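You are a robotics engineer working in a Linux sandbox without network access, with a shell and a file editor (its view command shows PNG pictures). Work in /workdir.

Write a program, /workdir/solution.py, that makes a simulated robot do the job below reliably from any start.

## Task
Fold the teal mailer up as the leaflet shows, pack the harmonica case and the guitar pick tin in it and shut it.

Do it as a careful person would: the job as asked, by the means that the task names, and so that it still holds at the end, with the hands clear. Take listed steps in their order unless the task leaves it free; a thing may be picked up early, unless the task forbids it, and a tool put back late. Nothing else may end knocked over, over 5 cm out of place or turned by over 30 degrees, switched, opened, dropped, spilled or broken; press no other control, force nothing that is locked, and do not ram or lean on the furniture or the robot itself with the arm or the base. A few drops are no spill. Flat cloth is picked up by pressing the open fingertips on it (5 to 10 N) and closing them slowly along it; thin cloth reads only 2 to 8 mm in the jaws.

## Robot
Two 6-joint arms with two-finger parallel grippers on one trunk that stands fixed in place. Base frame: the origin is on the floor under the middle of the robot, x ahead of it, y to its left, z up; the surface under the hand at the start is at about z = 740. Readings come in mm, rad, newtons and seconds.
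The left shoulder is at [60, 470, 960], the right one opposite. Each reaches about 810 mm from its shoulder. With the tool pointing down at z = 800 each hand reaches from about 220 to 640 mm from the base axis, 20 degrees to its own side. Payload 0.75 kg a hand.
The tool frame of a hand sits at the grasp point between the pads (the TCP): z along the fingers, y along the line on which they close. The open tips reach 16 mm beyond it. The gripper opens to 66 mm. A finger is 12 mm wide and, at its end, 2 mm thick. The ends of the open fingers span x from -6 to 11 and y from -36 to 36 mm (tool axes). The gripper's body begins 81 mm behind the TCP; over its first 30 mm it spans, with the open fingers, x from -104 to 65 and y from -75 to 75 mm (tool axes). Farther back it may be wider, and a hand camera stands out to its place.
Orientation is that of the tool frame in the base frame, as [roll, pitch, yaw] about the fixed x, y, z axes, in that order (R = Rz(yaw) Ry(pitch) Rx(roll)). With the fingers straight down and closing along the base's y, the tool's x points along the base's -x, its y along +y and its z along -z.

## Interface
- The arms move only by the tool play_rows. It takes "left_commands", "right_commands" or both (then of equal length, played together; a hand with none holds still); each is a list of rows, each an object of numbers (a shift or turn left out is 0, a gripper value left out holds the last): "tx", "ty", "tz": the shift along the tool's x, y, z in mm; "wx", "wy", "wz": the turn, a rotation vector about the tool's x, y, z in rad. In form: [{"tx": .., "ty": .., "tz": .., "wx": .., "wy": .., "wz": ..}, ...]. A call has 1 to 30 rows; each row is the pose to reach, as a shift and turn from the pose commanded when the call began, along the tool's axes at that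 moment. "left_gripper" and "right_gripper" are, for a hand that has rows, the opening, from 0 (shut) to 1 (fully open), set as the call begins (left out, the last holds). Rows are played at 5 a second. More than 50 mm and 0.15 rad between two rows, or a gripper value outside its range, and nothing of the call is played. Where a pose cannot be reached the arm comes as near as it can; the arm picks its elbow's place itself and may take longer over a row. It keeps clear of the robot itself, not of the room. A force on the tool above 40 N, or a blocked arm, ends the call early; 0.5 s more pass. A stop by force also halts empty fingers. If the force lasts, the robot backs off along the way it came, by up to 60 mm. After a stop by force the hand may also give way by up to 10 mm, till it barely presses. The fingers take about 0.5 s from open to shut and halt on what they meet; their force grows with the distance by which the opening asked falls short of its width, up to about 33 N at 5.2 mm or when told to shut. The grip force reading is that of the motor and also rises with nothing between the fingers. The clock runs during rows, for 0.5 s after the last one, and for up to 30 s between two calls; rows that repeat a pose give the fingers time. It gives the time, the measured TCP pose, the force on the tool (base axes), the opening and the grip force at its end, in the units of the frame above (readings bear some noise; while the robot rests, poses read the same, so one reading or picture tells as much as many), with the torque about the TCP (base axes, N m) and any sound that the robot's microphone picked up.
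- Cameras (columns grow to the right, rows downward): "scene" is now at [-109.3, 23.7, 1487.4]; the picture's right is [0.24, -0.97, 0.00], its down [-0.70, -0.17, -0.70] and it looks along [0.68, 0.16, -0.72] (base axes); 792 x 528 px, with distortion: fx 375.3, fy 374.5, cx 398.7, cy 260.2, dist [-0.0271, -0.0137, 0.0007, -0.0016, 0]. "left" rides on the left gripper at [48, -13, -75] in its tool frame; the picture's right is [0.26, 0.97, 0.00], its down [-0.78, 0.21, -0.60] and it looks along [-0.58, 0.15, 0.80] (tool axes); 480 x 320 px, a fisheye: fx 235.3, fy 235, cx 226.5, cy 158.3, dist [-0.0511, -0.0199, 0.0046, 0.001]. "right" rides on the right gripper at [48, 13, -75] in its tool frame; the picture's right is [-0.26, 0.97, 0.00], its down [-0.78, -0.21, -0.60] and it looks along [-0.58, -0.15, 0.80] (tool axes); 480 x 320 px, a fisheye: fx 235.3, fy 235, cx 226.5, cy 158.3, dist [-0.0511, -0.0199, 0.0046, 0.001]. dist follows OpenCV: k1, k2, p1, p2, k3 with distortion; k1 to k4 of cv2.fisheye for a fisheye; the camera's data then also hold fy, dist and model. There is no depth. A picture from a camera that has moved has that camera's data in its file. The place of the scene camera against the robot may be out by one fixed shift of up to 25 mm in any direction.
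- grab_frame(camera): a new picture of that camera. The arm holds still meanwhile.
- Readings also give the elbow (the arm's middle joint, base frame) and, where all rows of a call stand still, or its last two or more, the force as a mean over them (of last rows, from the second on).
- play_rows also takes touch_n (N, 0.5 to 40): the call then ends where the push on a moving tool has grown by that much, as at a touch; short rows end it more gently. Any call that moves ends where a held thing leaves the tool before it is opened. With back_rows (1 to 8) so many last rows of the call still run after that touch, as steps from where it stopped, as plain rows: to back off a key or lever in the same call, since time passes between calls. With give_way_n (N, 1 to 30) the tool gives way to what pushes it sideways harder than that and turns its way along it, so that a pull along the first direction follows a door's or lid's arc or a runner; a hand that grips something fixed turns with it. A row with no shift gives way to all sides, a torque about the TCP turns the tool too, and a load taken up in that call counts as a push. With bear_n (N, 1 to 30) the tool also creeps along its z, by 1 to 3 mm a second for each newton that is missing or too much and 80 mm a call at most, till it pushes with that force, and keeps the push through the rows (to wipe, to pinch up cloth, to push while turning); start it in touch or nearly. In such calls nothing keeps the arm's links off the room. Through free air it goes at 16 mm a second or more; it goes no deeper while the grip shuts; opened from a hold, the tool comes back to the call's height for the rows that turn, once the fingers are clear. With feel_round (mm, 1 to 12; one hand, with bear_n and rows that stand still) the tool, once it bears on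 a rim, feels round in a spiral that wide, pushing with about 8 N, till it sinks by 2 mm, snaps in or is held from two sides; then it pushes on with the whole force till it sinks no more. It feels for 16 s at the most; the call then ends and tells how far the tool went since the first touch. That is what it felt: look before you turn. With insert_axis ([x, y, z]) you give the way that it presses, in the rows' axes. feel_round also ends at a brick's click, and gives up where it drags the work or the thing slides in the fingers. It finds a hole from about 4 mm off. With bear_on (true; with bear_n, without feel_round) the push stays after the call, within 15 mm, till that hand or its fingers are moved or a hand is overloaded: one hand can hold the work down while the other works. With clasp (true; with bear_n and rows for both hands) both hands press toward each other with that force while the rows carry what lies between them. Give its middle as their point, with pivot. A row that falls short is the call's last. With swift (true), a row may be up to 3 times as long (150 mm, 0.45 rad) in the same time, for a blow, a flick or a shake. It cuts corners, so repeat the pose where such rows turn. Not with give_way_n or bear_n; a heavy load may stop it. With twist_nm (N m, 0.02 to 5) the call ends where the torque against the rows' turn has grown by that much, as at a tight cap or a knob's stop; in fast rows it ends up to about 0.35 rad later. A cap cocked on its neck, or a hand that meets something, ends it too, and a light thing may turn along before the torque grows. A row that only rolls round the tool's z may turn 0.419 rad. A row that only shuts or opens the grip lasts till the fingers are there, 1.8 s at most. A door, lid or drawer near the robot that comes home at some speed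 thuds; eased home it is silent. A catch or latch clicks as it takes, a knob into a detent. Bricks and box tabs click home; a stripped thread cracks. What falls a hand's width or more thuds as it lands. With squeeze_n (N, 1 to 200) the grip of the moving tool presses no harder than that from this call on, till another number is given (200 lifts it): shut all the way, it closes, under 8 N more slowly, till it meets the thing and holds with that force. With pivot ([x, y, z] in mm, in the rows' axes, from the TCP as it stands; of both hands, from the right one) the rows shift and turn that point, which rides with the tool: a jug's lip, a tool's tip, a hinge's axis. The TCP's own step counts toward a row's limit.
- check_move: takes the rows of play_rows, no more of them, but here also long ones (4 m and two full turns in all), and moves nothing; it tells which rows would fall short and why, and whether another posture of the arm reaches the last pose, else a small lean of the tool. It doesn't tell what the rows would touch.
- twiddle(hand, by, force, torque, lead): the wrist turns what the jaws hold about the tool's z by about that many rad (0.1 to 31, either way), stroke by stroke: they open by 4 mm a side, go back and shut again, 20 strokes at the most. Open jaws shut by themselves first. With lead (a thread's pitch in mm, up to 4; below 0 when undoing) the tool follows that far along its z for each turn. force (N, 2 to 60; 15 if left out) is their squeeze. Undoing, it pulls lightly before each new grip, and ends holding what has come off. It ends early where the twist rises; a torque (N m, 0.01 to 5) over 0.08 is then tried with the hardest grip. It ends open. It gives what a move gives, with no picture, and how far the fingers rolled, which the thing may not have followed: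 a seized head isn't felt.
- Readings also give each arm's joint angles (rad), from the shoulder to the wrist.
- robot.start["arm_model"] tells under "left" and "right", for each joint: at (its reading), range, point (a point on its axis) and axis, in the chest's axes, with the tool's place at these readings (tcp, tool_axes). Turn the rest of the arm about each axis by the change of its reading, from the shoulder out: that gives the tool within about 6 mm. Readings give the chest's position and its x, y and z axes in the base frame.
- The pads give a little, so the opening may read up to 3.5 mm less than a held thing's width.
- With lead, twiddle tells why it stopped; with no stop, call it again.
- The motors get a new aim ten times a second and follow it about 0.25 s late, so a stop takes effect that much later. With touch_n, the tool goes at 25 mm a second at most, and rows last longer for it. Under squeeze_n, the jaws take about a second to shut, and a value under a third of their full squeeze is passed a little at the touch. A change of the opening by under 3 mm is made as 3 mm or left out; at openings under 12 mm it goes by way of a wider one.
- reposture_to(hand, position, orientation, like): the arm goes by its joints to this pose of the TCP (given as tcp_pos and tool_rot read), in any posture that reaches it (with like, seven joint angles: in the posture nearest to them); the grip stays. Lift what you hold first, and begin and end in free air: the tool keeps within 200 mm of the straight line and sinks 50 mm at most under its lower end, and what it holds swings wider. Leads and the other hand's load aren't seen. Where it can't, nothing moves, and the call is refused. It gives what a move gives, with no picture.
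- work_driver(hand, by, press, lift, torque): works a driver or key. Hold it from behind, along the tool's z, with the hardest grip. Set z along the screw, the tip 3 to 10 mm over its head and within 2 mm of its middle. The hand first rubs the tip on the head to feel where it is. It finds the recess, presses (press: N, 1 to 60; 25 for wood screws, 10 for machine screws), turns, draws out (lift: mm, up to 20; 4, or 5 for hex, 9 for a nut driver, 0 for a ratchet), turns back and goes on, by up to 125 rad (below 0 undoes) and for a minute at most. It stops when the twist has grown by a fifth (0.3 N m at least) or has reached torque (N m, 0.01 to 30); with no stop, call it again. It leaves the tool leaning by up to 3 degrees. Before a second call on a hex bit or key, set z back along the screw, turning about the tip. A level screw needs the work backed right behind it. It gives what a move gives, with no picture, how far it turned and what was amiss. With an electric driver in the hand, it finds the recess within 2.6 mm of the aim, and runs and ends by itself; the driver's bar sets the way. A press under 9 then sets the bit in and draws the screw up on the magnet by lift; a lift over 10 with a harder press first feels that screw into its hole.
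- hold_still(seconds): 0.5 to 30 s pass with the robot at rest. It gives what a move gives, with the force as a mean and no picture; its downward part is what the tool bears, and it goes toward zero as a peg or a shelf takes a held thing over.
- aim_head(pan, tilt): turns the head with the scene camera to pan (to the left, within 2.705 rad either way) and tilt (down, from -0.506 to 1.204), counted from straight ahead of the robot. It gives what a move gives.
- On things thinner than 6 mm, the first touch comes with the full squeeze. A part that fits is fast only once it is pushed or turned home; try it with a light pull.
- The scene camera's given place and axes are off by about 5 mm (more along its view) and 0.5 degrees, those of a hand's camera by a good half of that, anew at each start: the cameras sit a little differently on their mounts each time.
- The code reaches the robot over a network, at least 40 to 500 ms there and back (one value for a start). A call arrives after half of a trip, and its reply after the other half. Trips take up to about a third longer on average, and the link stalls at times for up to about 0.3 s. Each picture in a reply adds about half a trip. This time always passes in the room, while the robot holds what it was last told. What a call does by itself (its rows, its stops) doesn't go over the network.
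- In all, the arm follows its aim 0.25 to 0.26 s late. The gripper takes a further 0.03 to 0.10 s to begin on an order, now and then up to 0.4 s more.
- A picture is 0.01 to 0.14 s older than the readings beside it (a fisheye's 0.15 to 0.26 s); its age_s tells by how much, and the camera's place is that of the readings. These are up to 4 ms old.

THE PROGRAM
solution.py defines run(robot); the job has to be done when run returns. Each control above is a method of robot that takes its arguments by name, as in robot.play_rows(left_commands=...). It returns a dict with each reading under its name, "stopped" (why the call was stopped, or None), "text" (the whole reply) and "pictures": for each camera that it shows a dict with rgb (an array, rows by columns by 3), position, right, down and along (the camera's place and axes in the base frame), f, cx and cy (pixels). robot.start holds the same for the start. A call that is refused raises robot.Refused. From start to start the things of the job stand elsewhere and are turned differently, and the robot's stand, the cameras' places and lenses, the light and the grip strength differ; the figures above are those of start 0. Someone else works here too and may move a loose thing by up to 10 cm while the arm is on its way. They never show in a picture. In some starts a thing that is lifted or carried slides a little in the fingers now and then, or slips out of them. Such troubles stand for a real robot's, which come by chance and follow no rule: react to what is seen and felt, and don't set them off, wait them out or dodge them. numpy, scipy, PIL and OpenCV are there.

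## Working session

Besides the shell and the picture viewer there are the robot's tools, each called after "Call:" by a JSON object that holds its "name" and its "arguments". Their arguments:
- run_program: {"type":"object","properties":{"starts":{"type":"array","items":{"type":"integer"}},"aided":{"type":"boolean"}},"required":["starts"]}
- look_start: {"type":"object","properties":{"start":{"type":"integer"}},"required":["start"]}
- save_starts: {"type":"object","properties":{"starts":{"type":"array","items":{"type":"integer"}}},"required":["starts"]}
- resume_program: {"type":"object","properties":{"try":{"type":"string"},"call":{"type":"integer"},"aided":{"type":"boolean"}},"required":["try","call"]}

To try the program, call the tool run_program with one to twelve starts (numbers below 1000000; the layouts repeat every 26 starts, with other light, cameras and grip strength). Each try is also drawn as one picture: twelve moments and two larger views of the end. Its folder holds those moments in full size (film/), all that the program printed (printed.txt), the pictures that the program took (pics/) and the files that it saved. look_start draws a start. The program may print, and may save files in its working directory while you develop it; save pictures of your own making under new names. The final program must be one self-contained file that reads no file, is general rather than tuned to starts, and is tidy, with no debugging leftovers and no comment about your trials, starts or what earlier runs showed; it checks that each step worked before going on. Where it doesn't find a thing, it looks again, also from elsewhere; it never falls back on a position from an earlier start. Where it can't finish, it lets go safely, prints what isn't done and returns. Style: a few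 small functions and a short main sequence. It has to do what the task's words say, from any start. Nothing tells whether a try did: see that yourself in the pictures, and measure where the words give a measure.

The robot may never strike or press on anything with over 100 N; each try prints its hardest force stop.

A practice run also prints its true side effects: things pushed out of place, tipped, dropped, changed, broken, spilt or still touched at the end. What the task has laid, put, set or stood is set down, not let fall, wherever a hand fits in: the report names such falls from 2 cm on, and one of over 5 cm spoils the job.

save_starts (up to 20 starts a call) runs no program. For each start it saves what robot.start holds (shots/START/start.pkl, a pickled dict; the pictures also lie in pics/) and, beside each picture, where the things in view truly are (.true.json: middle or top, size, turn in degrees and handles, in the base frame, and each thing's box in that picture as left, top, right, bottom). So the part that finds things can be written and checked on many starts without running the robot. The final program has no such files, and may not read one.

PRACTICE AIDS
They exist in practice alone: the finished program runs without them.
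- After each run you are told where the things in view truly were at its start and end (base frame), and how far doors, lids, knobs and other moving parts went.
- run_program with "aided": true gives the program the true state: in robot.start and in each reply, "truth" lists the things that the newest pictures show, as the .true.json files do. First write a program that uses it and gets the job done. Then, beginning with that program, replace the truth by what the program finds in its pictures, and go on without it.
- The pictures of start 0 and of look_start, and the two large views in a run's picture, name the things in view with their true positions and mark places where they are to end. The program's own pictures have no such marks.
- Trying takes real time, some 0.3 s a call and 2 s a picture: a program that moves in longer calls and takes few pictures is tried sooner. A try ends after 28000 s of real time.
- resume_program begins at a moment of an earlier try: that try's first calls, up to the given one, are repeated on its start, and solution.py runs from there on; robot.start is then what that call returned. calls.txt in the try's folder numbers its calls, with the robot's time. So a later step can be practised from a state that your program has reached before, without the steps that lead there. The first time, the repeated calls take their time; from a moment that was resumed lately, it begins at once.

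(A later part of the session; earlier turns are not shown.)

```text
truly, at the start (base frame, mm): teal mailer middle [370.0, 9.0, 741.0], turned -58.0 degrees; harmonica case middle [336.0, 350.0, 751.0], turned -66.0 degrees; teal mailer inside top [373.0, 11.0, 743.0], turned -58.0 degrees; guitar pick tin middle [345.0, -268.0, 749.0], turned -44.0 degrees; teal mailer left back ear middle [384.0, 146.0, 741.0], turned to 0.0 degrees (shut 90.0, open 0.0); teal mailer left inner wall middle [268.0, 172.0, 741.0], turned to 0.0 degrees (shut 90.0, open 0.0); teal mailer left wall top middle [286.0, 142.0, 741.0], turned to 0.0 degrees (shut 90.0, open 0.0); teal mailer left lid wing middle [461.0, 186.0, 741.0], turned to 0.0 degrees (shut 90.0, open 0.0); teal mailer left outer wall middle [306.0, 111.0, 741.0], turned to -0.0 degrees (shut 90.0, open 0.0); teal mailer right front ear middle [356.0, -128.0, 741.0], turned to -0.0 degrees (shut 90.0, open 0.0); teal mailer front wall middle [297.0, -37.0, 741.0], turned to 0.0 degrees (shut 90.0, open 0.0); teal mailer right outer wall middle [434.0, -93.0, 741.0], turned to -0.0 degrees (shut 90.0, open 0.0); teal mailer back wall middle [443.0, 55.0, 741.0], turned to -0.0 degrees (shut 90.0, open 0.0); teal mailer right wall top middle [453.0, -124.0, 741.0], turned to 0.0 degrees (shut 90.0, open 0.0); teal mailer left front ear middle [240.0, 56.0, 741.0], turned to -0.0 degrees (shut 90.0, open 0.0); teal mailer lid middle [515.0, 100.0, 741.0], turned to -0.0 degrees (shut 90.0, open 0.0)
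truly, at the end (base frame, mm): teal mailer middle [405.0, 5.0, 741.0], turned -87.0 degrees; harmonica case middle [425.0, 430.0, 751.0], turned -66.0 degrees; guitar pick tin middle [257.0, -66.0, 749.0], turned -39.0 degrees; teal mailer front wall middle [352.0, 2.0, 774.0], turned to 91.2 degrees (shut 90.0, open 0.0); teal mailer right inner wall middle [410.0, -77.0, 774.0], turned to 86.5 degrees (shut 90.0, open 0.0); teal mailer right outer wall middle [410.0, -84.0, 774.0], turned to 89.6 degrees (shut 90.0, open 0.0); teal mailer right wall top middle [410.0, -80.0, 806.0], turned to 92.9 degrees (shut 90.0, open 0.0); teal mailer left wall top middle [400.0, 90.0, 806.0], turned to 93.2 degrees (shut 90.0, open 0.0); teal mailer left inner wall middle [400.0, 86.0, 774.0], turned to 86.1 degrees (shut 90.0, open 0.0); teal mailer left outer wall middle [400.0, 93.0, 774.0], turned to 89.6 degrees (shut 90.0, open 0.0); teal mailer back wall middle [459.0, 8.0, 774.0], turned to 90.4 degrees (shut 90.0, open 0.0); teal mailer left lid wing middle [469.0, 95.0, 861.0], turned to 66.9 degrees (shut 90.0, open 0.0); teal mailer right lid wing middle [480.0, -79.0, 861.0], turned to 63.0 degrees (shut 90.0, open 0.0); teal mailer lid middle [491.0, 10.0, 847.0], turned to -39.2 degrees (shut 90.0, open 0.0); teal mailer tuck flap middle [515.0, 11.0, 916.0], turned to 56.0 degrees (shut 90.0, open 0.0)
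truly, parts that move: teal mailer left back ear turns from 90 (shut) to 0 (open) degrees: 0 at the start, -77.7 to 172 on the way, 89.5 at the end; teal mailer left inner wall turns from 90 (shut) to 0 (open) degrees: 0 at the start, 0 to 109.6 on the way, 86.1 at the end; teal mailer left wall top turns from 90 (shut) to 0 (open) degrees: 0 at the start, -5.6 to 98.8 on the way, 93.2 at the end; teal mailer left lid wing turns from 90 (shut) to 0 (open) degrees: 0 at the start, -1.5 to 116.5 on the way, 66.9 at the end; teal mailer left outer wall turns from 90 (shut) to 0 (open) degrees: -0 at the start, -0 to 90.6 on the way, 89.6 at the end; teal mailer right front ear turns from 90 (shut) to 0 (open) degrees: -0 at the start, -50.3 to 172 on the way, 89.5 at the end; teal mailer front wall turns from 90 (shut) to 0 (open) degrees: 0 at the start, 0 to 152.7 on the way, 91.2 at the end; teal mailer right outer wall turns from 90 (shut) to 0 (open) degrees: -0 at the start, -0 to 90.6 on the way, 89.6 at the end
drop 10 [ -28. -112.   92.]
pack the pick tin: dropped
pack the pick tin: the guitar pick tin isn't in the fingers
pack the pick tin: the right hand can't reach [373. -37. 856.]
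pack the pick tin: the right hand can't reach [292. -17. 851.]
let go: the right hand can't reach [292. -17. 850.]
let go: the right hand can't reach [293. -16. 849.]
let go: the right hand can't reach [294. -16. 849.]
let go: the right hand can't reach [294. -16. 849.]
Not done: pack the pick tin, push the pick tin forward, pack the harmonica case, shut the lid

start 190: the program ran to its end; ended at 1111 s after 712 calls; force stops 0; side effects: none; picture: runs/059_start190/film.png
truly, at the start (base frame, mm): teal mailer middle [372.0, -13.0, 741.0], turned -134.0 degrees; harmonica case middle [370.0, 323.0, 751.0], turned 110.0 degrees; teal mailer inside top [375.0, -16.0, 743.0], turned -134.0 degrees; guitar pick tin middle [316.0, -311.0, 749.0], turned -68.0 degrees; teal mailer right back ear middle [357.0, -151.0, 741.0], turned to 0.0 degrees (shut 90.0, open 0.0); teal mailer right lid wing middle [425.0, -205.0, 741.0], turned to 0.0 degrees (shut 90.0, open 0.0); teal mailer right outer wall middle [288.0, -100.0, 741.0], turned to -0.0 degrees (shut 90.0, open 0.0); teal mailer right wall top middle [263.0, -126.0, 741.0], turned to 0.0 degrees (shut 90.0, open 0.0); teal mailer back wall middle [434.0, -74.0, 741.0], turned to -0.0 degrees (shut 90.0, open 0.0); teal mailer lid middle [495.0, -133.0, 741.0], turned to -0.0 degrees (shut 90.0, open 0.0); teal mailer right inner wall middle [238.0, -151.0, 741.0], turned to 0.0 degrees (shut 90.0, open 0.0); teal mailer tuck flap middle [553.0, -189.0, 741.0], turned to -0.0 degrees (shut 90.0, open 0.0); teal mailer left front ear middle [386.0, 124.0, 741.0], turned to -0.0 degrees (shut 90.0, open 0.0); teal mailer front wall middle [310.0, 47.0, 741.0], turned to 0.0 degrees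 (shut 90.0, open 0.0); teal mailer right front ear middle [235.0, -32.0, 741.0], turned to -0.0 degrees (shut 90.0, open 0.0); teal mailer left lid wing middle [565.0, -60.0, 741.0], turned to 0.0 degrees (shut 90.0, open 0.0)
truly, at the end (base frame, mm): teal mailer middle [388.0, -19.0, 741.0], turned -90.0 degrees; teal mailer right wall top middle [388.0, -104.0, 806.0], turned to 93.3 degrees (shut 90.0, open 0.0); teal mailer right outer wall middle [388.0, -108.0, 774.0], turned to 89.6 degrees (shut 90.0, open 0.0); teal mailer right lid wing middle [389.0, -97.0, 780.0], turned to 89.1 degrees (shut 90.0, open 0.0); teal mailer right inner wall middle [388.0, -101.0, 774.0], turned to 86.1 degrees (shut 90.0, open 0.0); teal mailer left wall top middle [388.0, 66.0, 806.0], turned to 92.0 degrees (shut 90.0, open 0.0); teal mailer left outer wall middle [388.0, 69.0, 774.0], turned to 89.6 degrees (shut 90.0, open 0.0); teal mailer left inner wall middle [388.0, 62.0, 774.0], turned to 87.4 degrees (shut 90.0, open 0.0); teal mailer lid middle [388.0, -19.0, 804.0], turned to 91.5 degrees (shut 90.0, open 0.0); teal mailer front wall middle [334.0, -19.0, 774.0], turned to 89.3 degrees (shut 90.0, open 0.0); linen napkin middle [583.0, -563.0, 757.0], its own corners [[606.0, -552.0, 741.0], [610.0, -651.0, 743.0], [631.0, -648.0, 761.0], [613.0, -433.0, 741.0]], 28% lying open
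truly, parts that move: teal mailer right back ear turns from 90 (shut) to 0 (open) degrees: 0 at the start, -78 to 172 on the way, 89.5 at the end; teal mailer right lid wing turns from 90 (shut) to 0 (open) degrees: 0 at the start, 0 to 117.6 on the way, 89.1 at the end; teal mailer right outer wall turns from 90 (shut) to 0 (open) degrees: -0 at the start, -0 to 90.6 on the way, 89.6 at the end; teal mailer right wall top turns from 90 (shut) to 0 (open) degrees: 0 at the start, -6.5 to 98.9 on the way, 93.3 at the end; teal mailer back wall turns from 90 (shut) to 0 (open) degrees: -0 at the start, -0 to 161.1 on the way, 91.2 at the end; teal mailer lid turns from 90 (shut) to 0 (open) degrees: -0 at the start, -84.3 to 91.5 on the way, 91.5 at the end; teal mailer right inner wall turns from 90 (shut) to 0 (open) degrees: 0 at the start, 0 to 109.2 on the way, 86.1 at the end; teal mailer tuck flap turns from 90 (shut) to 0 (open) degrees: -0 at the start, -0 to 131.7 on the way, 88.1 at the end
drop 8 [ -26. -161.   90.]
pack the pick tin: dropped
drop 10 [ -3. 108. 101.]
pack the harmonica case: dropped
The mailer is packed and shut.

start 191: the program ran to its end; ended at 1245 s after 822 calls; force stops 0; side effects: pick tin was dropped, not set down; guitar pick tin was let fall 8 cm into its place; picture: runs/059_start191/film.png
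truly, at the start (base frame, mm): teal mailer middle [351.0, 6.0, 741.0], turned -119.0 degrees; harmonica case middle [298.0, 367.0, 751.0], turned 36.0 degrees; teal mailer inside top [354.0, 4.0, 743.0], turned -119.0 degrees; guitar pick tin middle [361.0, -298.0, 749.0], turned 15.0 degrees; teal mailer left front ear middle [329.0, 142.0, 741.0], turned to -0.0 degrees (shut 90.0, open 0.0); teal mailer left inner wall middle [443.0, 174.0, 741.0], turned to 0.0 degrees (shut 90.0, open 0.0); teal mailer left wall top middle [426.0, 143.0, 741.0], turned to 0.0 degrees (shut 90.0, open 0.0); teal mailer left outer wall middle [409.0, 112.0, 741.0], turned to -0.0 degrees (shut 90.0, open 0.0); teal mailer left back ear middle [478.0, 60.0, 741.0], turned to 0.0 degrees (shut 90.0, open 0.0); teal mailer front wall middle [275.0, 47.0, 741.0], turned to 0.0 degrees (shut 90.0, open 0.0); teal mailer right outer wall middle [292.0, -100.0, 741.0], turned to -0.0 degrees (shut 90.0, open 0.0); teal mailer right wall top middle [275.0, -132.0, 741.0], turned to 0.0 degrees (shut 90.0, open 0.0); teal mailer right front ear middle [224.0, -49.0, 741.0], turned to -0.0 degrees (shut 90.0, open 0.0); teal mailer right inner wall middle [258.0, -163.0, 741.0], turned to 0.0 degrees (shut 90.0, open 0.0); teal mailer right back ear middle [373.0, -131.0, 741.0], turned to 0.0 degrees (shut 90.0, open 0.0); teal mailer back wall middle [427.0, -36.0, 741.0], turned to -0.0 degrees (shut 90.0, open 0.0)
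truly, at the end (base frame, mm): guitar pick tin middle [339.0, -28.0, 752.0], turned -4.0 degrees; teal mailer right wall top middle [360.0, -102.0, 806.0], turned to 93.9 degrees (shut 90.0, open 0.0); teal mailer right lid wing middle [360.0, -94.0, 789.0], turned to 88.9 degrees (shut 90.0, open 0.0); teal mailer right outer wall middle [360.0, -105.0, 774.0], turned to 89.6 degrees (shut 90.0, open 0.0); teal mailer right inner wall middle [360.0, -98.0, 774.0], turned to 85.5 degrees (shut 90.0, open 0.0); teal mailer left wall top middle [376.0, 68.0, 806.0], turned to 93.6 degrees (shut 90.0, open 0.0); teal mailer left outer wall middle [377.0, 71.0, 774.0], turned to 89.6 degrees (shut 90.0, open 0.0); teal mailer left lid wing middle [375.0, 60.0, 789.0], turned to 88.9 degrees (shut 90.0, open 0.0); teal mailer left inner wall middle [376.0, 64.0, 774.0], turned to 85.7 degrees (shut 90.0, open 0.0); teal mailer lid middle [371.0, -17.0, 813.0], turned to 83.3 degrees (shut 90.0, open 0.0); teal mailer tuck flap middle [318.0, -12.0, 791.0], turned to 95.3 degrees (shut 90.0, open 0.0); teal mailer front wall middle [314.0, -12.0, 774.0], turned to 89.5 degrees (shut 90.0, open 0.0); teal mailer back wall middle [422.0, -22.0, 774.0], turned to 89.4 degrees (shut 90.0, open 0.0); linen napkin middle [622.0, -493.0, 757.0], its own corners [[643.0, -478.0, 741.0], [663.0, -575.0, 743.0], [683.0, -569.0, 761.0], [631.0, -360.0, 741.0]], 28% lying open; blue shorts middle [498.0, 620.0, 766.0], its own corners (two of the hem, then the upper outer ends) [[421.0, 646.0, 741.0], [597.0, 659.0, 741.0], [488.0, 615.0, 761.0], [477.0, 645.0, 768.0]], the middle of its top edge [426.0, 658.0, 765.0], 21% lying open
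truly, parts that move: teal mailer left front ear turns from 90 (shut) to 0 (open) degrees: -0 at the start, -55 to 172 on the way, 90 at the end; teal mailer left inner wall turns from 90 (shut) to 0 (open) degrees: 0 at the start, 0 to 109.9 on the way, 85.7 at the end; teal mailer left wall top turns from 90 (shut) to 0 (open) degrees: 0 at the start, -5.3 to 98.7 on the way, 93.6 at the end; teal mailer left outer wall turns from 90 (shut) to 0 (open) degrees: -0 at the start, -0 to 90.6 on the way, 89.6 at the end; teal mailer left back ear turns from 90 (shut) to 0 (open) degrees: 0 at the start, -77.6 to 172 on the way, 89.5 at the end; teal mailer front wall turns from 90 (shut) to 0 (open) degrees: 0 at the start, 0 to 154 on the way, 89.5 at the end; teal mailer right outer wall turns from 90 (shut) to 0 (open) degrees: -0 at the start, -0 to 90.6 on the way, 89.6 at the end; teal mailer right wall top turns from 90 (shut) to 0 (open) degrees: 0 at the start, -3.6 to 98.7 on the way, 93.9 at the end
drop 12 [-28. -72.  93.]
pack the pick tin: dropped
drop 10 [ -4.  97. 103.]
pack the harmonica case: dropped
shut the lid: the lid doesn't stay down
shut the lid: the lid doesn't stay down
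shut the lid: the lid doesn't stay down
shut the lid: the lid doesn't stay down
Not done: shut the lid

start 192: the program ran to its end; ended at 942 s after 657 calls; force stops 0; side effects: parcel left dust is still touched; pick tin was dropped, not set down; guitar pick tin was let fall 8 cm into its place; picture: runs/059_start192/film.png
truly, at the start (base frame, mm): teal mailer middle [285.0, -74.0, 741.0], turned -64.0 degrees; harmonica case middle [410.0, 313.0, 751.0], turned 60.0 degrees; teal mailer inside top [289.0, -72.0, 743.0], turned -64.0 degrees; guitar pick tin middle [309.0, -355.0, 749.0], turned -140.0 degrees; teal mailer right outer wall middle [339.0, -182.0, 741.0], turned to -0.0 degrees (shut 90.0, open 0.0); teal mailer right wall top middle [355.0, -214.0, 741.0], turned to 0.0 degrees (shut 90.0, open 0.0); teal mailer right inner wall middle [371.0, -246.0, 741.0], turned to 0.0 degrees (shut 90.0, open 0.0); teal mailer right back ear middle [410.0, -133.0, 741.0], turned to 0.0 degrees (shut 90.0, open 0.0); teal mailer left back ear middle [313.0, 61.0, 741.0], turned to 0.0 degrees (shut 90.0, open 0.0); teal mailer left lid wing middle [394.0, 93.0, 741.0], turned to 0.0 degrees (shut 90.0, open 0.0); teal mailer right front ear middle [257.0, -209.0, 741.0], turned to -0.0 degrees (shut 90.0, open 0.0); teal mailer back wall middle [363.0, -35.0, 741.0], turned to -0.0 degrees (shut 90.0, open 0.0); teal mailer left outer wall middle [231.0, 35.0, 741.0], turned to -0.0 degrees (shut 90.0, open 0.0); teal mailer lid middle [439.0, 2.0, 741.0], turned to -0.0 degrees (shut 90.0, open 0.0); teal mailer left wall top middle [215.0, 67.0, 741.0], turned to -0.0 degrees (shut 90.0, open 0.0); teal mailer right lid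 wing middle [484.0, -88.0, 741.0], turned to 0.0 degrees (shut 90.0, open 0.0)
truly, at the end (base frame, mm): teal mailer middle [332.0, -126.0, 793.0], turned -67.0 degrees; harmonica case middle [268.0, -109.0, 772.0], turned 23.0 degrees; teal mailer inside top [331.0, -126.0, 798.0], turned -67.0 degrees; teal mailer right lid wing middle [267.0, -247.0, 857.0], turned to 68.6 degrees (shut 90.0, open 0.0); teal mailer right wall top middle [307.0, -229.0, 809.0], turned to 93.8 degrees (shut 90.0, open 0.0); teal mailer right outer wall middle [337.0, -220.0, 801.0], turned to 89.6 degrees (shut 90.0, open 0.0); teal mailer back wall middle [315.0, -133.0, 854.0], turned to 90.1 degrees (shut 90.0, open 0.0); teal mailer lid middle [240.0, -165.0, 878.0], turned to -4.2 degrees (shut 90.0, open 0.0); teal mailer tuck flap middle [174.0, -193.0, 876.0], turned to 57.2 degrees (shut 90.0, open 0.0); teal mailer front wall middle [291.0, -143.0, 749.0], turned to 89.3 degrees (shut 90.0, open 0.0); teal mailer left lid wing middle [200.0, -89.0, 857.0], turned to 68.0 degrees (shut 90.0, open 0.0); teal mailer left wall top middle [240.0, -72.0, 809.0], turned to 94.0 degrees (shut 90.0, open 0.0); teal mailer left outer wall middle [268.0, -57.0, 801.0], turned to 89.6 degrees (shut 90.0, open 0.0); blue shorts middle [526.0, 569.0, 766.0], its own corners (two of the hem, then the upper outer ends) [[450.0, 599.0, 741.0], [626.0, 603.0, 741.0], [515.0, 565.0, 761.0], [506.0, 595.0, 768.0]], the middle of its top edge [455.0, 611.0, 764.0], 21% lying open; linen napkin middle [593.0, -549.0, 757.0], its own corners [[615.0, -535.0, 741.0], [630.0, -633.0, 743.0], [651.0, -628.0, 761.0], [609.0, -416.0, 741.0]], 28% lying open
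truly, parts that move: teal mailer right outer wall turns from 90 (shut) to 0 (open) degrees: -0 at the start, -0 to 90.6 on the way, 89.6 at the end; teal mailer right wall top turns from 90 (shut) to 0 (open) degrees: 0 at the start, -6.2 to 99.1 on the way, 93.8 at the end; teal mailer right inner wall turns from 90 (shut) to 0 (open) degrees: 0 at the start, 0 to 106.9 on the way, 85.6 at the end; teal mailer right back ear turns from 90 (shut) to 0 (open) degrees: 0 at the start, -77.8 to 172 on the way, 89.5 at the end; teal mailer left back ear turns from 90 (shut) to 0 (open) degrees: 0 at the start, -77.8 to 172 on the way, 89.5 at the end; teal mailer left lid wing turns from 90 (shut) to 0 (open) degrees: 0 at the start, -1.4 to 120 on the way, 68 at the end; teal mailer right front ear turns from 90 (shut) to 0 (open) degrees: -0 at the start, -51.7 to 172 on the way, 89.5 at the end; teal mailer back wall turns from 90 (shut) to 0 (open) degrees: -0 at the start, -0 to 161 on the way, 90.1 at the end
drop 16 [-14. -32.  85.]
pack the pick tin: dropped
drop 12 [-4. 57. 98.]
pack the harmonica case: dropped
shut the lid: the mailer isn't seen as expected
shut the lid: the mailer isn't seen as expected
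shut the lid: the mailer isn't seen as expected
shut the lid: the mailer isn't seen as expected
Not done: shut the lid

start 193: the program ran to its end; ended at 929 s after 604 calls; force stops 0; side effects: parcel left dust is still touched; picture: runs/059_start193/film.png
truly, at the start (base frame, mm): teal mailer middle [410.0, 76.0, 741.0], turned -53.0 degrees; harmonica case middle [408.0, 436.0, 751.0], turned 106.0 degrees; teal mailer inside top [413.0, 78.0, 743.0], turned -53.0 degrees; guitar pick tin middle [374.0, -218.0, 749.0], turned -98.0 degrees; teal mailer right front ear middle [407.0, -62.0, 741.0], turned to -0.0 degrees (shut 90.0, open 0.0); teal mailer front wall middle [341.0, 24.0, 741.0], turned to 0.0 degrees (shut 90.0, open 0.0); teal mailer right outer wall middle [483.0, -21.0, 741.0], turned to -0.0 degrees (shut 90.0, open 0.0); teal mailer right wall top middle [504.0, -50.0, 741.0], turned to 0.0 degrees (shut 90.0, open 0.0); teal mailer right inner wall middle [525.0, -78.0, 741.0], turned to 0.0 degrees (shut 90.0, open 0.0); teal mailer left front ear middle [277.0, 112.0, 741.0], turned to -0.0 degrees (shut 90.0, open 0.0); teal mailer left wall top middle [316.0, 202.0, 741.0], turned to 0.0 degrees (shut 90.0, open 0.0); teal mailer right back ear middle [544.0, 40.0, 741.0], turned to 0.0 degrees (shut 90.0, open 0.0); teal mailer left inner wall middle [295.0, 230.0, 741.0], turned to 0.0 degrees (shut 90.0, open 0.0); teal mailer left outer wall middle [338.0, 173.0, 741.0], turned to -0.0 degrees (shut 90.0, open 0.0); teal mailer left back ear middle [413.0, 214.0, 741.0], turned to 0.0 degrees (shut 90.0, open 0.0); teal mailer back wall middle [480.0, 128.0, 741.0], turned to -0.0 degrees (shut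 90.0, open 0.0)
truly, at the end (base frame, mm): teal mailer middle [336.0, -112.0, 794.0], turned -67.0 degrees; harmonica case middle [272.0, -95.0, 772.0], turned 23.0 degrees; teal mailer inside top [335.0, -112.0, 798.0], turned -67.0 degrees; guitar pick tin middle [337.0, -158.0, 767.0], turned 23.0 degrees; teal mailer right lid wing middle [270.0, -233.0, 855.0], turned to 69.7 degrees (shut 90.0, open 0.0); teal mailer right wall top middle [311.0, -215.0, 809.0], turned to 93.7 degrees (shut 90.0, open 0.0); teal mailer right outer wall middle [341.0, -206.0, 801.0], turned to 89.6 degrees (shut 90.0, open 0.0); teal mailer back wall middle [318.0, -120.0, 854.0], turned to 90.0 degrees (shut 90.0, open 0.0); teal mailer lid middle [243.0, -152.0, 876.0], turned to -3.8 degrees (shut 90.0, open 0.0); teal mailer tuck flap middle [177.0, -180.0, 873.0], turned to 57.2 degrees (shut 90.0, open 0.0); teal mailer front wall middle [295.0, -129.0, 748.0], turned to 89.3 degrees (shut 90.0, open 0.0); teal mailer left lid wing middle [203.0, -74.0, 856.0], turned to 64.4 degrees (shut 90.0, open 0.0); teal mailer left wall top middle [244.0, -58.0, 809.0], turned to 94.1 degrees (shut 90.0, open 0.0); teal mailer left outer wall middle [272.0, -43.0, 801.0], turned to 89.6 degrees (shut 90.0, open 0.0); linen napkin middle [673.0, -415.0, 757.0], its own corners [[694.0, -399.0, 741.0], [716.0, -496.0, 743.0], [737.0, -489.0, 761.0], [678.0, -281.0, 741.0]], 28% lying open; mailer leaflet middle [771.0, 219.0, 873.0], turned -82.0 degrees
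truly, parts that move: teal mailer right front ear turns from 90 (shut) to 0 (open) degrees: -0 at the start, -56 to 172 on the way, 89.6 at the end; teal mailer front wall turns from 90 (shut) to 0 (open) degrees: 0 at the start, 0 to 154.3 on the way, 89.3 at the end; teal mailer right outer wall turns from 90 (shut) to 0 (open) degrees: -0 at the start, -0 to 90.5 on the way, 89.6 at the end; teal mailer right wall top turns from 90 (shut) to 0 (open) degrees: 0 at the start, 0 to 99.1 on the way, 93.7 at the end; teal mailer right inner wall turns from 90 (shut) to 0 (open) degrees: 0 at the start, -9.7 to 110.1 on the way, 85.7 at the end; teal mailer left front ear turns from 90 (shut) to 0 (open) degrees: -0 at the start, -56 to 172 on the way, 89.7 at the end; teal mailer left wall top turns from 90 (shut) to 0 (open) degrees: 0 at the start, 0 to 99.1 on the way, 94.1 at the end; teal mailer right back ear turns from 90 (shut) to 0 (open) degrees: 0 at the start, -77.7 to 172 on the way, 89.5 at the end
drop 15 [-29. -35.  92.]
pack the pick tin: dropped
drop 11 [ -4.  75. 101.]
pack the harmonica case: dropped
shut the lid: the mailer isn't seen as expected
shut the lid: the mailer isn't seen as expected
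shut the lid: the mailer isn't seen as expected
shut the lid: the mailer isn't seen as expected
Not done: shut the lid
```

```bash
cd /workdir && ls && wc -l f/*.py && cat build && cat inject.txt
```

```text
__pycache__
an1.py
an10.py
an2.py
an3.py
an4.py
an5.py
an6.py
an7.py
an8.py
an9.py
build
cmp.py
d1.py
d2.py
design.py
dr
dry.py
dry2.py
ed.py
exp
f
f048
f049
f050
f051
f052
f053
f058
flat.py
geo.py
hist
inject.txt
last
mk
pics
reach.py
rect.py
regress.py
rep
replay.py
res
runs
s1.py
s2.py
s3.py
shots
sim2.py
solution.py
src
start0
t1.py
t10.py
t11.py
t12.py
t13.py
t14.py
t15.py
t16.py
t17.py
t18.py
t19.py
t2.py
t20.py
t21.py
t22.py
t23.py
t24.py
t25.py
t26.py
t27.py
t28.py
t29.py
t3.py
t30.py
t31.py
t32.py
t4.py
t5.py
t6.py
t7.py
t8.py
t9.py
tr
track.pkl
v
vt.py
  131 f/a_kin.py
  110 f/b_model.py
  233 f/c_vision.py
  313 f/d_arms.py
  742 f/e_steps.py
   42 f/g_main.py
   70 f/z_dev.py
 1641 total
#!/bin/bash
# ./build [python settings]  -> dev build ; ./build final -> final build
cd /workdir
if [ "$1" == final ]; then cat f/[a-g]_*.py > solution.py; else (cat f/*.py; echo -e "$1") > solution.py; fi
python3 -m py_compile solution.py
MISHAPS=9
@wrap(Job,'go')
def _(old,job,goals,*a,**k):
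    arm=next(iter(goals))
    if job.carrier and len(goals[arm])==4 and DEV['step'] not in DEV:
        DEV[DEV['step']]=1;n=8+int(abs(arm.offsets[3])*1e6)%10
        path=subdivided([arm.aim],goals,(20,.1))[arm][:n]
        job.play({arm:path},{arm:np.zeros(3)});print('drop',n,apply(inv(job.frame)@arm.tool,TIP).round())
        job.hands[arm.name].release(6);job.hands[arm.name].grip(0);raise Mishap('dropped')
    return old(job,goals,*a,**k)
```

```bash
cd /workdir && cat f/d_arms.py f/g_main.py
```

```text
# ---------------------------------------------------------------- moving

JOINT_STIFFNESS = np.array([55, 290, 230, 60, 110, 20]) * 1e3  # N mm per rad
ROW_KEYS = ("tx", "ty", "tz", "wx", "wy", "wz")


class Mishap(Exception):
    """A step didn't go as planned."""


def lean(ahead=0, outward=0, spin=0):
    """A tool pointing down, spun, and with its body leaning ahead and to its own side (degrees)."""
    return turn(np.radians([-outward, ahead, 0])) @ about("z", np.radians(spin)) @ np.diag([-1.0, 1, -1])


def spot(point, R, across=0):
    """The tool pose with the fingertip that is `across` mm outward of the jaws' middle at this point."""
    return pose(R, point - R @ (TIP + [0, across, 0]))


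HOME = spot([330, 225, 140], lean(-10, 45, -10))
ROOM = on_table(0, 0, 0)


class Arm:
    """Where one arm truly is, and the commands that bring its soft, sticky joints to an aim."""

    def __init__(self, name, reply):
        self.name, self.s = name, SIDE[name]
        self.mirror = np.diag([1, self.s, 1, 1])
        self.offsets, self.way, self.trim = np.zeros(6), np.zeros(6), np.zeros((2, 6))
        self.read(reply)
        self.reset()

    def read(self, reply):
        self.measured = pose(Rotation.from_euler("xyz", reply[self.name + "_tool_rot"]).as_matrix(),
                             reply[self.name + "_tcp_pos"])
        rounded = np.delete(reply[self.name + "_joint angles"], 2)
        exact = inverse(self.s, self.measured, rounded)
        self.joints = self.offsets + (rounded if exact is None or np.abs(exact - rounded).max() > 0.02 else exact)
        self.tool, self.width = forward(self.s, self.joints)[0], reply[self.name + "_width"]

    def relax(self):
        self.aim, self.planned = self.tool, self.joints

    def halt(self):
        """After a stop, the robot holds the arm where it is, against its sag."""
        self.command = forward(self.s, self.joints - self.offsets - self.sag_and_friction(self.joints)[0])[0]

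    def reset(self):
        self.relax()
        self.halt()
        self.push = np.zeros(3)

    def posture(self, T, near):
        q = inverse(self.s, T, near)
        if q is None:
            raise Mishap(f"the {self.name} hand can't reach {T[:3, 3].round()}")
        return q

    def sag_and_friction(self, q):
        """How far the arm's weight and the friction keep each joint from its command."""
        _, shoulder, elbow, wrist = forward(self.s, q)
        out = about("z", -self.s * q[0])[:, 0]
        load = -jacobian(self.s, q, [-20, 0, -100])[2]
        load[1:3] += np.array([0.3 * (elbow - shoulder) + 0.8 * (wrist - shoulder), 0.8 * (wrist - elbow)]) @ out
        return (load * [0, 19.5, 12, 40, 40, 0] * 1e-6 + self.trim[0],
                np.array([3.2, 3.5 + 0.012 * load[1], 6.5, 4.4, 4.2, 4.4]) * 1e-3 - self.trim[1])

    def command_for(self, T, push):
        """The next command on the way through T, ahead of it by the joints' sag, friction and the push (N)."""
        q = self.posture(T, self.planned)
        sag, friction = self.sag_and_friction(q)
        turning = np.abs(q - self.planned) > np.array([1, 1, 1.5, 3, 2, 4]) * 1e-3
        self.way = np.where(turning, np.sign(q - self.planned), self.way)
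        self.aim, self.push, self.planned = T, push, np.where(turning, q, self.planned)
        lead = self.way * friction - sag + push @ jacobian(self.s, q, TIP) / JOINT_STIFFNESS
        return forward(self.s, q - self.offsets + lead)[0]

    def learn(self):
        """Trim the commands by what a move through free air has left over."""
        error = np.clip(self.joints - self.planned, -0.005, 0.005)
        self.trim += 0.2 * np.array([error, error * self.way])
        self.planned = self.joints


class Hand:
    """One hand, or both as mirror images. Poses and pushes are in the mailer's frame, with v to the hand's own side."""

    def __init__(self, job, *arms):
        self.job, self.arms, self.arm, self.name = job, arms, arms[0], arms[0].name

    def named(self, panel):
        return panel if panel in PANELS else f"{self.name} {panel}"

    def angle(self, panel):
        return self.job.angles[self.named(panel)]

    def panel(self, panel, changes=()):
        """A panel's frame, as last seen but for these changed crease angles."""
        angles = {**self.job.angles, **{self.named(name): changes[name] for name in changes}}
        return self.arm.mirror @ folded(angles)[self.named(panel)] @ self.arm.mirror

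    def to_base(self, arm, T, frame=None):
        return (self.job.frame if frame is None else frame) @ arm.mirror @ T @ arm.mirror

    def tip(self, across=0):
        return apply(self.arm.mirror @ inv(self.job.frame) @ self.arm.tool @ self.arm.mirror, TIP + [0, across, 0])

    def pushes(self, push):
        return {arm: push @ (self.job.frame @ arm.mirror)[:3, :3].T for arm in self.arms}

    def swing(self, goal, frame=None):
        """Go there by the joints, through free air."""
        for arm in self.arms:
            self.job.swing(arm, self.to_base(arm, goal, frame))

    def home(self):
        self.swing(HOME, ROOM)
        if min(arm.width for arm in self.arms) < 60:
            self.grip(66)

    def go(self, *goals, push=(0, 0, 0), **options):
        """Go through the goals on straight lines, while the push changes evenly to this one."""
        self.job.go({arm: [self.to_base(arm, T) for T in goals] for arm in self.arms}, self.pushes(push), **options)

    def follow(self, path, pushes):
        self.job.play({arm: [self.to_base(arm, T) for T in path] for arm in self.arms}, self.pushes(pushes))

    def stay(self, push=(0, 0, 0), **options):
        self.job.go({arm: [arm.aim] for arm in self.arms}, self.pushes(push), step=5, **options)

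    def relax(self):
        """Take the place where the hand has come to rest as its aim."""
        for arm in self.arms:
            arm.relax()

    def insist(self, limit=8):
        """Push harder, up to the limit (N), while a fingertip lags behind its aim."""
        for _ in range(3):
            pushes = {}
            for arm in self.arms:
                lag, J = apply(arm.aim, TIP) - apply(arm.tool, TIP), jacobian(arm.s, arm.joints, TIP)
                push = arm.push + 0.8 * np.linalg.solve(J / JOINT_STIFFNESS @ J.T, lag)
                if np.linalg.norm(lag) > 3:
                    pushes[arm] = push * min(1, limit / np.linalg.norm(push))
            if pushes:
                self.job.go({arm: [arm.aim] for arm in pushes}, pushes, step=5, wait=1)

    def grip(self, width, squeeze=200):
        self.job.send({arm: [arm.command] for arm in self.arms}, width, squeeze_n=squeeze)

    def release(self, by=8):
        self.job.carrier = None
        self.grip(min(66, self.arm.width + by))

    def back_off(self, distance):
        self.job.go({arm: [backed(arm.aim, distance)] for arm in self.arms})


class Job:
    """The robot, and what is known of the mailer."""

    def __init__(self, robot):
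        self.robot = robot
        self.arms = {name: Arm(name, robot.start) for name in SIDE}
        self.hands = {name: Hand(self, arm) for name, arm in self.arms.items()}
        self.both = Hand(self, *self.arms.values())
        self.camera_errors = dict.fromkeys(["scene", *SIDE], np.zeros(6))
        self.place, self.angles = np.zeros(3), dict.fromkeys(NAMES[1:], 0.0)
        self.holder = self.held_at = self.carrier = self.picked_at = None
        self.clicks, self.lid_bend = 0, 76

    @property
    def frame(self):
        return on_table(*self.place)

    def take(self, reply, may_stop=False):
        self.clicks += str(reply.get("heard")).count("click")
        for arm in self.arms.values():
            arm.read(reply)
        if reply["stopped"] and not may_stop:
            for arm in self.arms.values():
                arm.reset()
            raise Mishap(reply["stopped"])

    def send(self, commands, grip=None, **options):
        """Play the commands. The robot stops when a panel slides out of the fingers; then go on from there."""
        commands = subdivided([arm.command for arm in commands], commands, (45, 0.14))
        count, played = max(map(len, commands.values())), 30
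        for arm, poses in commands.items():
            options[arm.name + "_commands"] = [dict(zip(ROW_KEYS, twist(arm.command, T).tolist()))
                                               for T in poses[:played]]
            if grip is not None:
                options[arm.name + "_gripper"] = grip / 66
        reply = self.robot.play_rows(**options)
        for arm, poses in commands.items():
            arm.command = poses[:played][-1]
        slid_out = not self.carrier and "left the tool" in str(reply["stopped"])
        self.take(reply, slid_out)
        if slid_out:
            played = min([count - 1, *map(int, re.findall(r"row (\d+)", reply["stopped"]))])
            for arm in self.arms.values():
                commands.setdefault(arm, [arm.command] * count)
                arm.halt()
        if played < count:
            self.send({arm: poses[played:] for arm, poses in commands.items()})

    def play(self, paths, pushes, grip=None):
        """Play each arm's path, a pose to a row, with a push for each row or one for all."""
        self.send({arm: list(map(arm.command_for, path, np.broadcast_to(pushes[arm], (len(path), 3))))
                   for arm, path in paths.items()}, grip)

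    def go(self, goals, pushes=None, step=30, wait=0, grip=None):
        """Move the arms through their goals at `step` mm a row; long steps are for free air."""
        paths = subdivided([arm.aim for arm in goals], goals, (step, 0.1))
        paths = {arm: path + path[-1:] * wait for arm, path in paths.items()}
        self.play(paths, {arm: np.linspace(arm.push, pushes[arm] if pushes else 0, len(path) + 1)[1:]
                          for arm, path in paths.items()}, grip)
        if step >= 20:
            for arm in goals:
                arm.learn()

    def swing(self, arm, goal):
        """Reposture to the goal; where that is refused, to a pose above it, and go down from there."""
        if np.abs(goal - arm.aim).max() < 1e-6:
            return
        aim = arm.aim
        for lift in (0, 40, 90):
            q = arm.posture(raised(goal, lift), EASY_WRIST)
            arm.way, arm.planned = np.sign(q - arm.joints), q
            T = arm.command_for(raised(goal, lift), np.zeros(3))
            orientation = Rotation.from_matrix(T[:3, :3]).as_euler("xyz")
            try:
                reply = self.robot.reposture_to(hand=arm.name, position=T[:3, 3].tolist(),
                                                orientation=orientation.tolist(), like=np.insert(q, 2, 0).tolist())
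            except self.robot.Refused:
                arm.aim, arm.planned = aim, arm.joints
                continue
            arm.command = T
            self.take(reply)
            arm.planned = arm.joints
            return self.go({arm: [goal]}) if lift else None
        raise Mishap(f"the {arm.name} arm finds no way to {goal[:3, 3].round()}")

    def wait(self, seconds):
        self.take(self.robot.hold_still(seconds=seconds))

    def view(self, camera):
        view = View(self.robot.grab_frame(camera=camera)["pictures"][camera])
        if camera in SIDE:
            view.place = self.arms[camera].tool @ inv(self.arms[camera].measured) @ view.place
        view.place = moved(view.place, self.camera_errors[camera])
        return view

    def look(self, *doubtful):
        """See where the mailer is and how it is folded; the doubtful creases may be at any angle."""
        views = [self.view(camera) for camera in self.camera_errors if camera != self.holder]
        for lost in (False, True):
            place = search_mailer(views[0], self.angles, self.place[2]) if lost else self.place
            if place is None:
                break
            place, angles = track_mailer(views, place, self.angles, doubtful)
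            confirmed, contradicted = support(views, place, angles)
            if confirmed > 30 + 2 * contradicted:
                self.place, self.angles = place, angles
                return
        raise Mishap("the mailer isn't seen as expected")

    def safe_height(self, name):
        """The height above the mailer from which this hand clears its side on the way home."""
        return 190 if self.angles[name + " outer"] > 20 and self.angles[name + " inner"] < 60 else 110

    def hold(self, name, point, R, push=(0, 0, -16)):
        """Press the mailer down at this point with a hand's shut fingers, and keep it so."""
        if self.holder == name and np.allclose(point, self.held_at):
            return
        self.let_go()
        hand, before, T = self.hands[name], self.place, spot(point, R)
        hand.grip(0)
        hand.swing(backed(T, self.safe_height(name) - point[2]))
        hand.go(raised(T, 9))
        hand.go(raised(T, -1), step=5)
        hand.relax()
        hand.stay(push, wait=2)
        self.holder, self.held_at = name, point
        self.look()
        if (np.abs(self.place - before) > [15, 15, 0.12]).any():
            raise Mishap("the mailer has moved")

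    def let_go(self):
        if self.holder:
            hand, self.holder = self.hands[self.holder], None
            hand.stay(wait=1)
            hand.back_off(self.safe_height(hand.name) - self.held_at[2])
            hand.home()

    def withdraw(self):
        """Put back what is carried, let go of everything and bring the hands home."""
        if self.carrier and self.arms[self.carrier].width > 15:
            arm = self.arms[self.carrier]
            clear = raised(arm.aim, max(0, TABLE + 115 - arm.aim[2, 3]))
            self.go({arm: [clear, raised(self.picked_at, 85), raised(self.picked_at, 2)]}, step=15)
        for name, hand in self.hands.items():
            if name != self.holder and np.abs(hand.arm.tool - hand.to_base(hand.arm, HOME, ROOM)).max() > 25:
                hand.relax()
                hand.release()
                hand.back_off(90)
            if name != self.holder:
                hand.home()
        self.let_go()


# ---------------------------------------------------------------- the job

def attempt(job, name, step, *arguments):
    """Do a step, up to four times; after a mishap, withdraw and look at the mailer anew."""
    for tries in range(4):
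        try:
            if tries:
                job.withdraw()
            if tries and step is not survey:
                job.look(*NAMES[1:])
            step(*arguments)
            return True
        except (Mishap, job.robot.Refused, ValueError, cv2.error) as mishap:
            print(f"{name}: {mishap}")
    return False


def run(robot):
    job = Job(robot)
    left, right = job.hands.values()
    plan = [("find the mailer", survey, job),
            ("move the harmonica case aside", park, left, "harmonica case"),
            ("move the pick tin aside", park, right, "guitar pick tin"),
            ("fold the back wall", fold_back, left),
            ("fold the front wall", fold_front, left),
            *[(f"fold the {hand.name} {wall} ear", fold_ear, hand, wall)
              for hand in (left, right) for wall in ("back", "front")],
            ("raise the right side", raise_side, right),
            ("raise the left side", raise_side, left),
            ("fold the side walls", fold_sides, job),
            ("seat the side walls", seat_sides, job),
            ("fold the tuck flap", fold_flap, left),
            ("fold the left wing", fold_wing, left),
            ("fold the right wing", fold_wing, right),
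            ("pack the pick tin", pack, right, "guitar pick tin"),
            ("push the pick tin forward", push_forward, right, "guitar pick tin"),
            ("pack the harmonica case", pack, left, "harmonica case"),
            ("shut the lid", shut, left)]
    while plan and attempt(job, *plan[0]):
        plan.pop(0)
    attempt(job, "let go", job.withdraw)
    print("Not done: " + ", ".join(step[0] for step in plan) if plan else "The mailer is packed and shut.")
```

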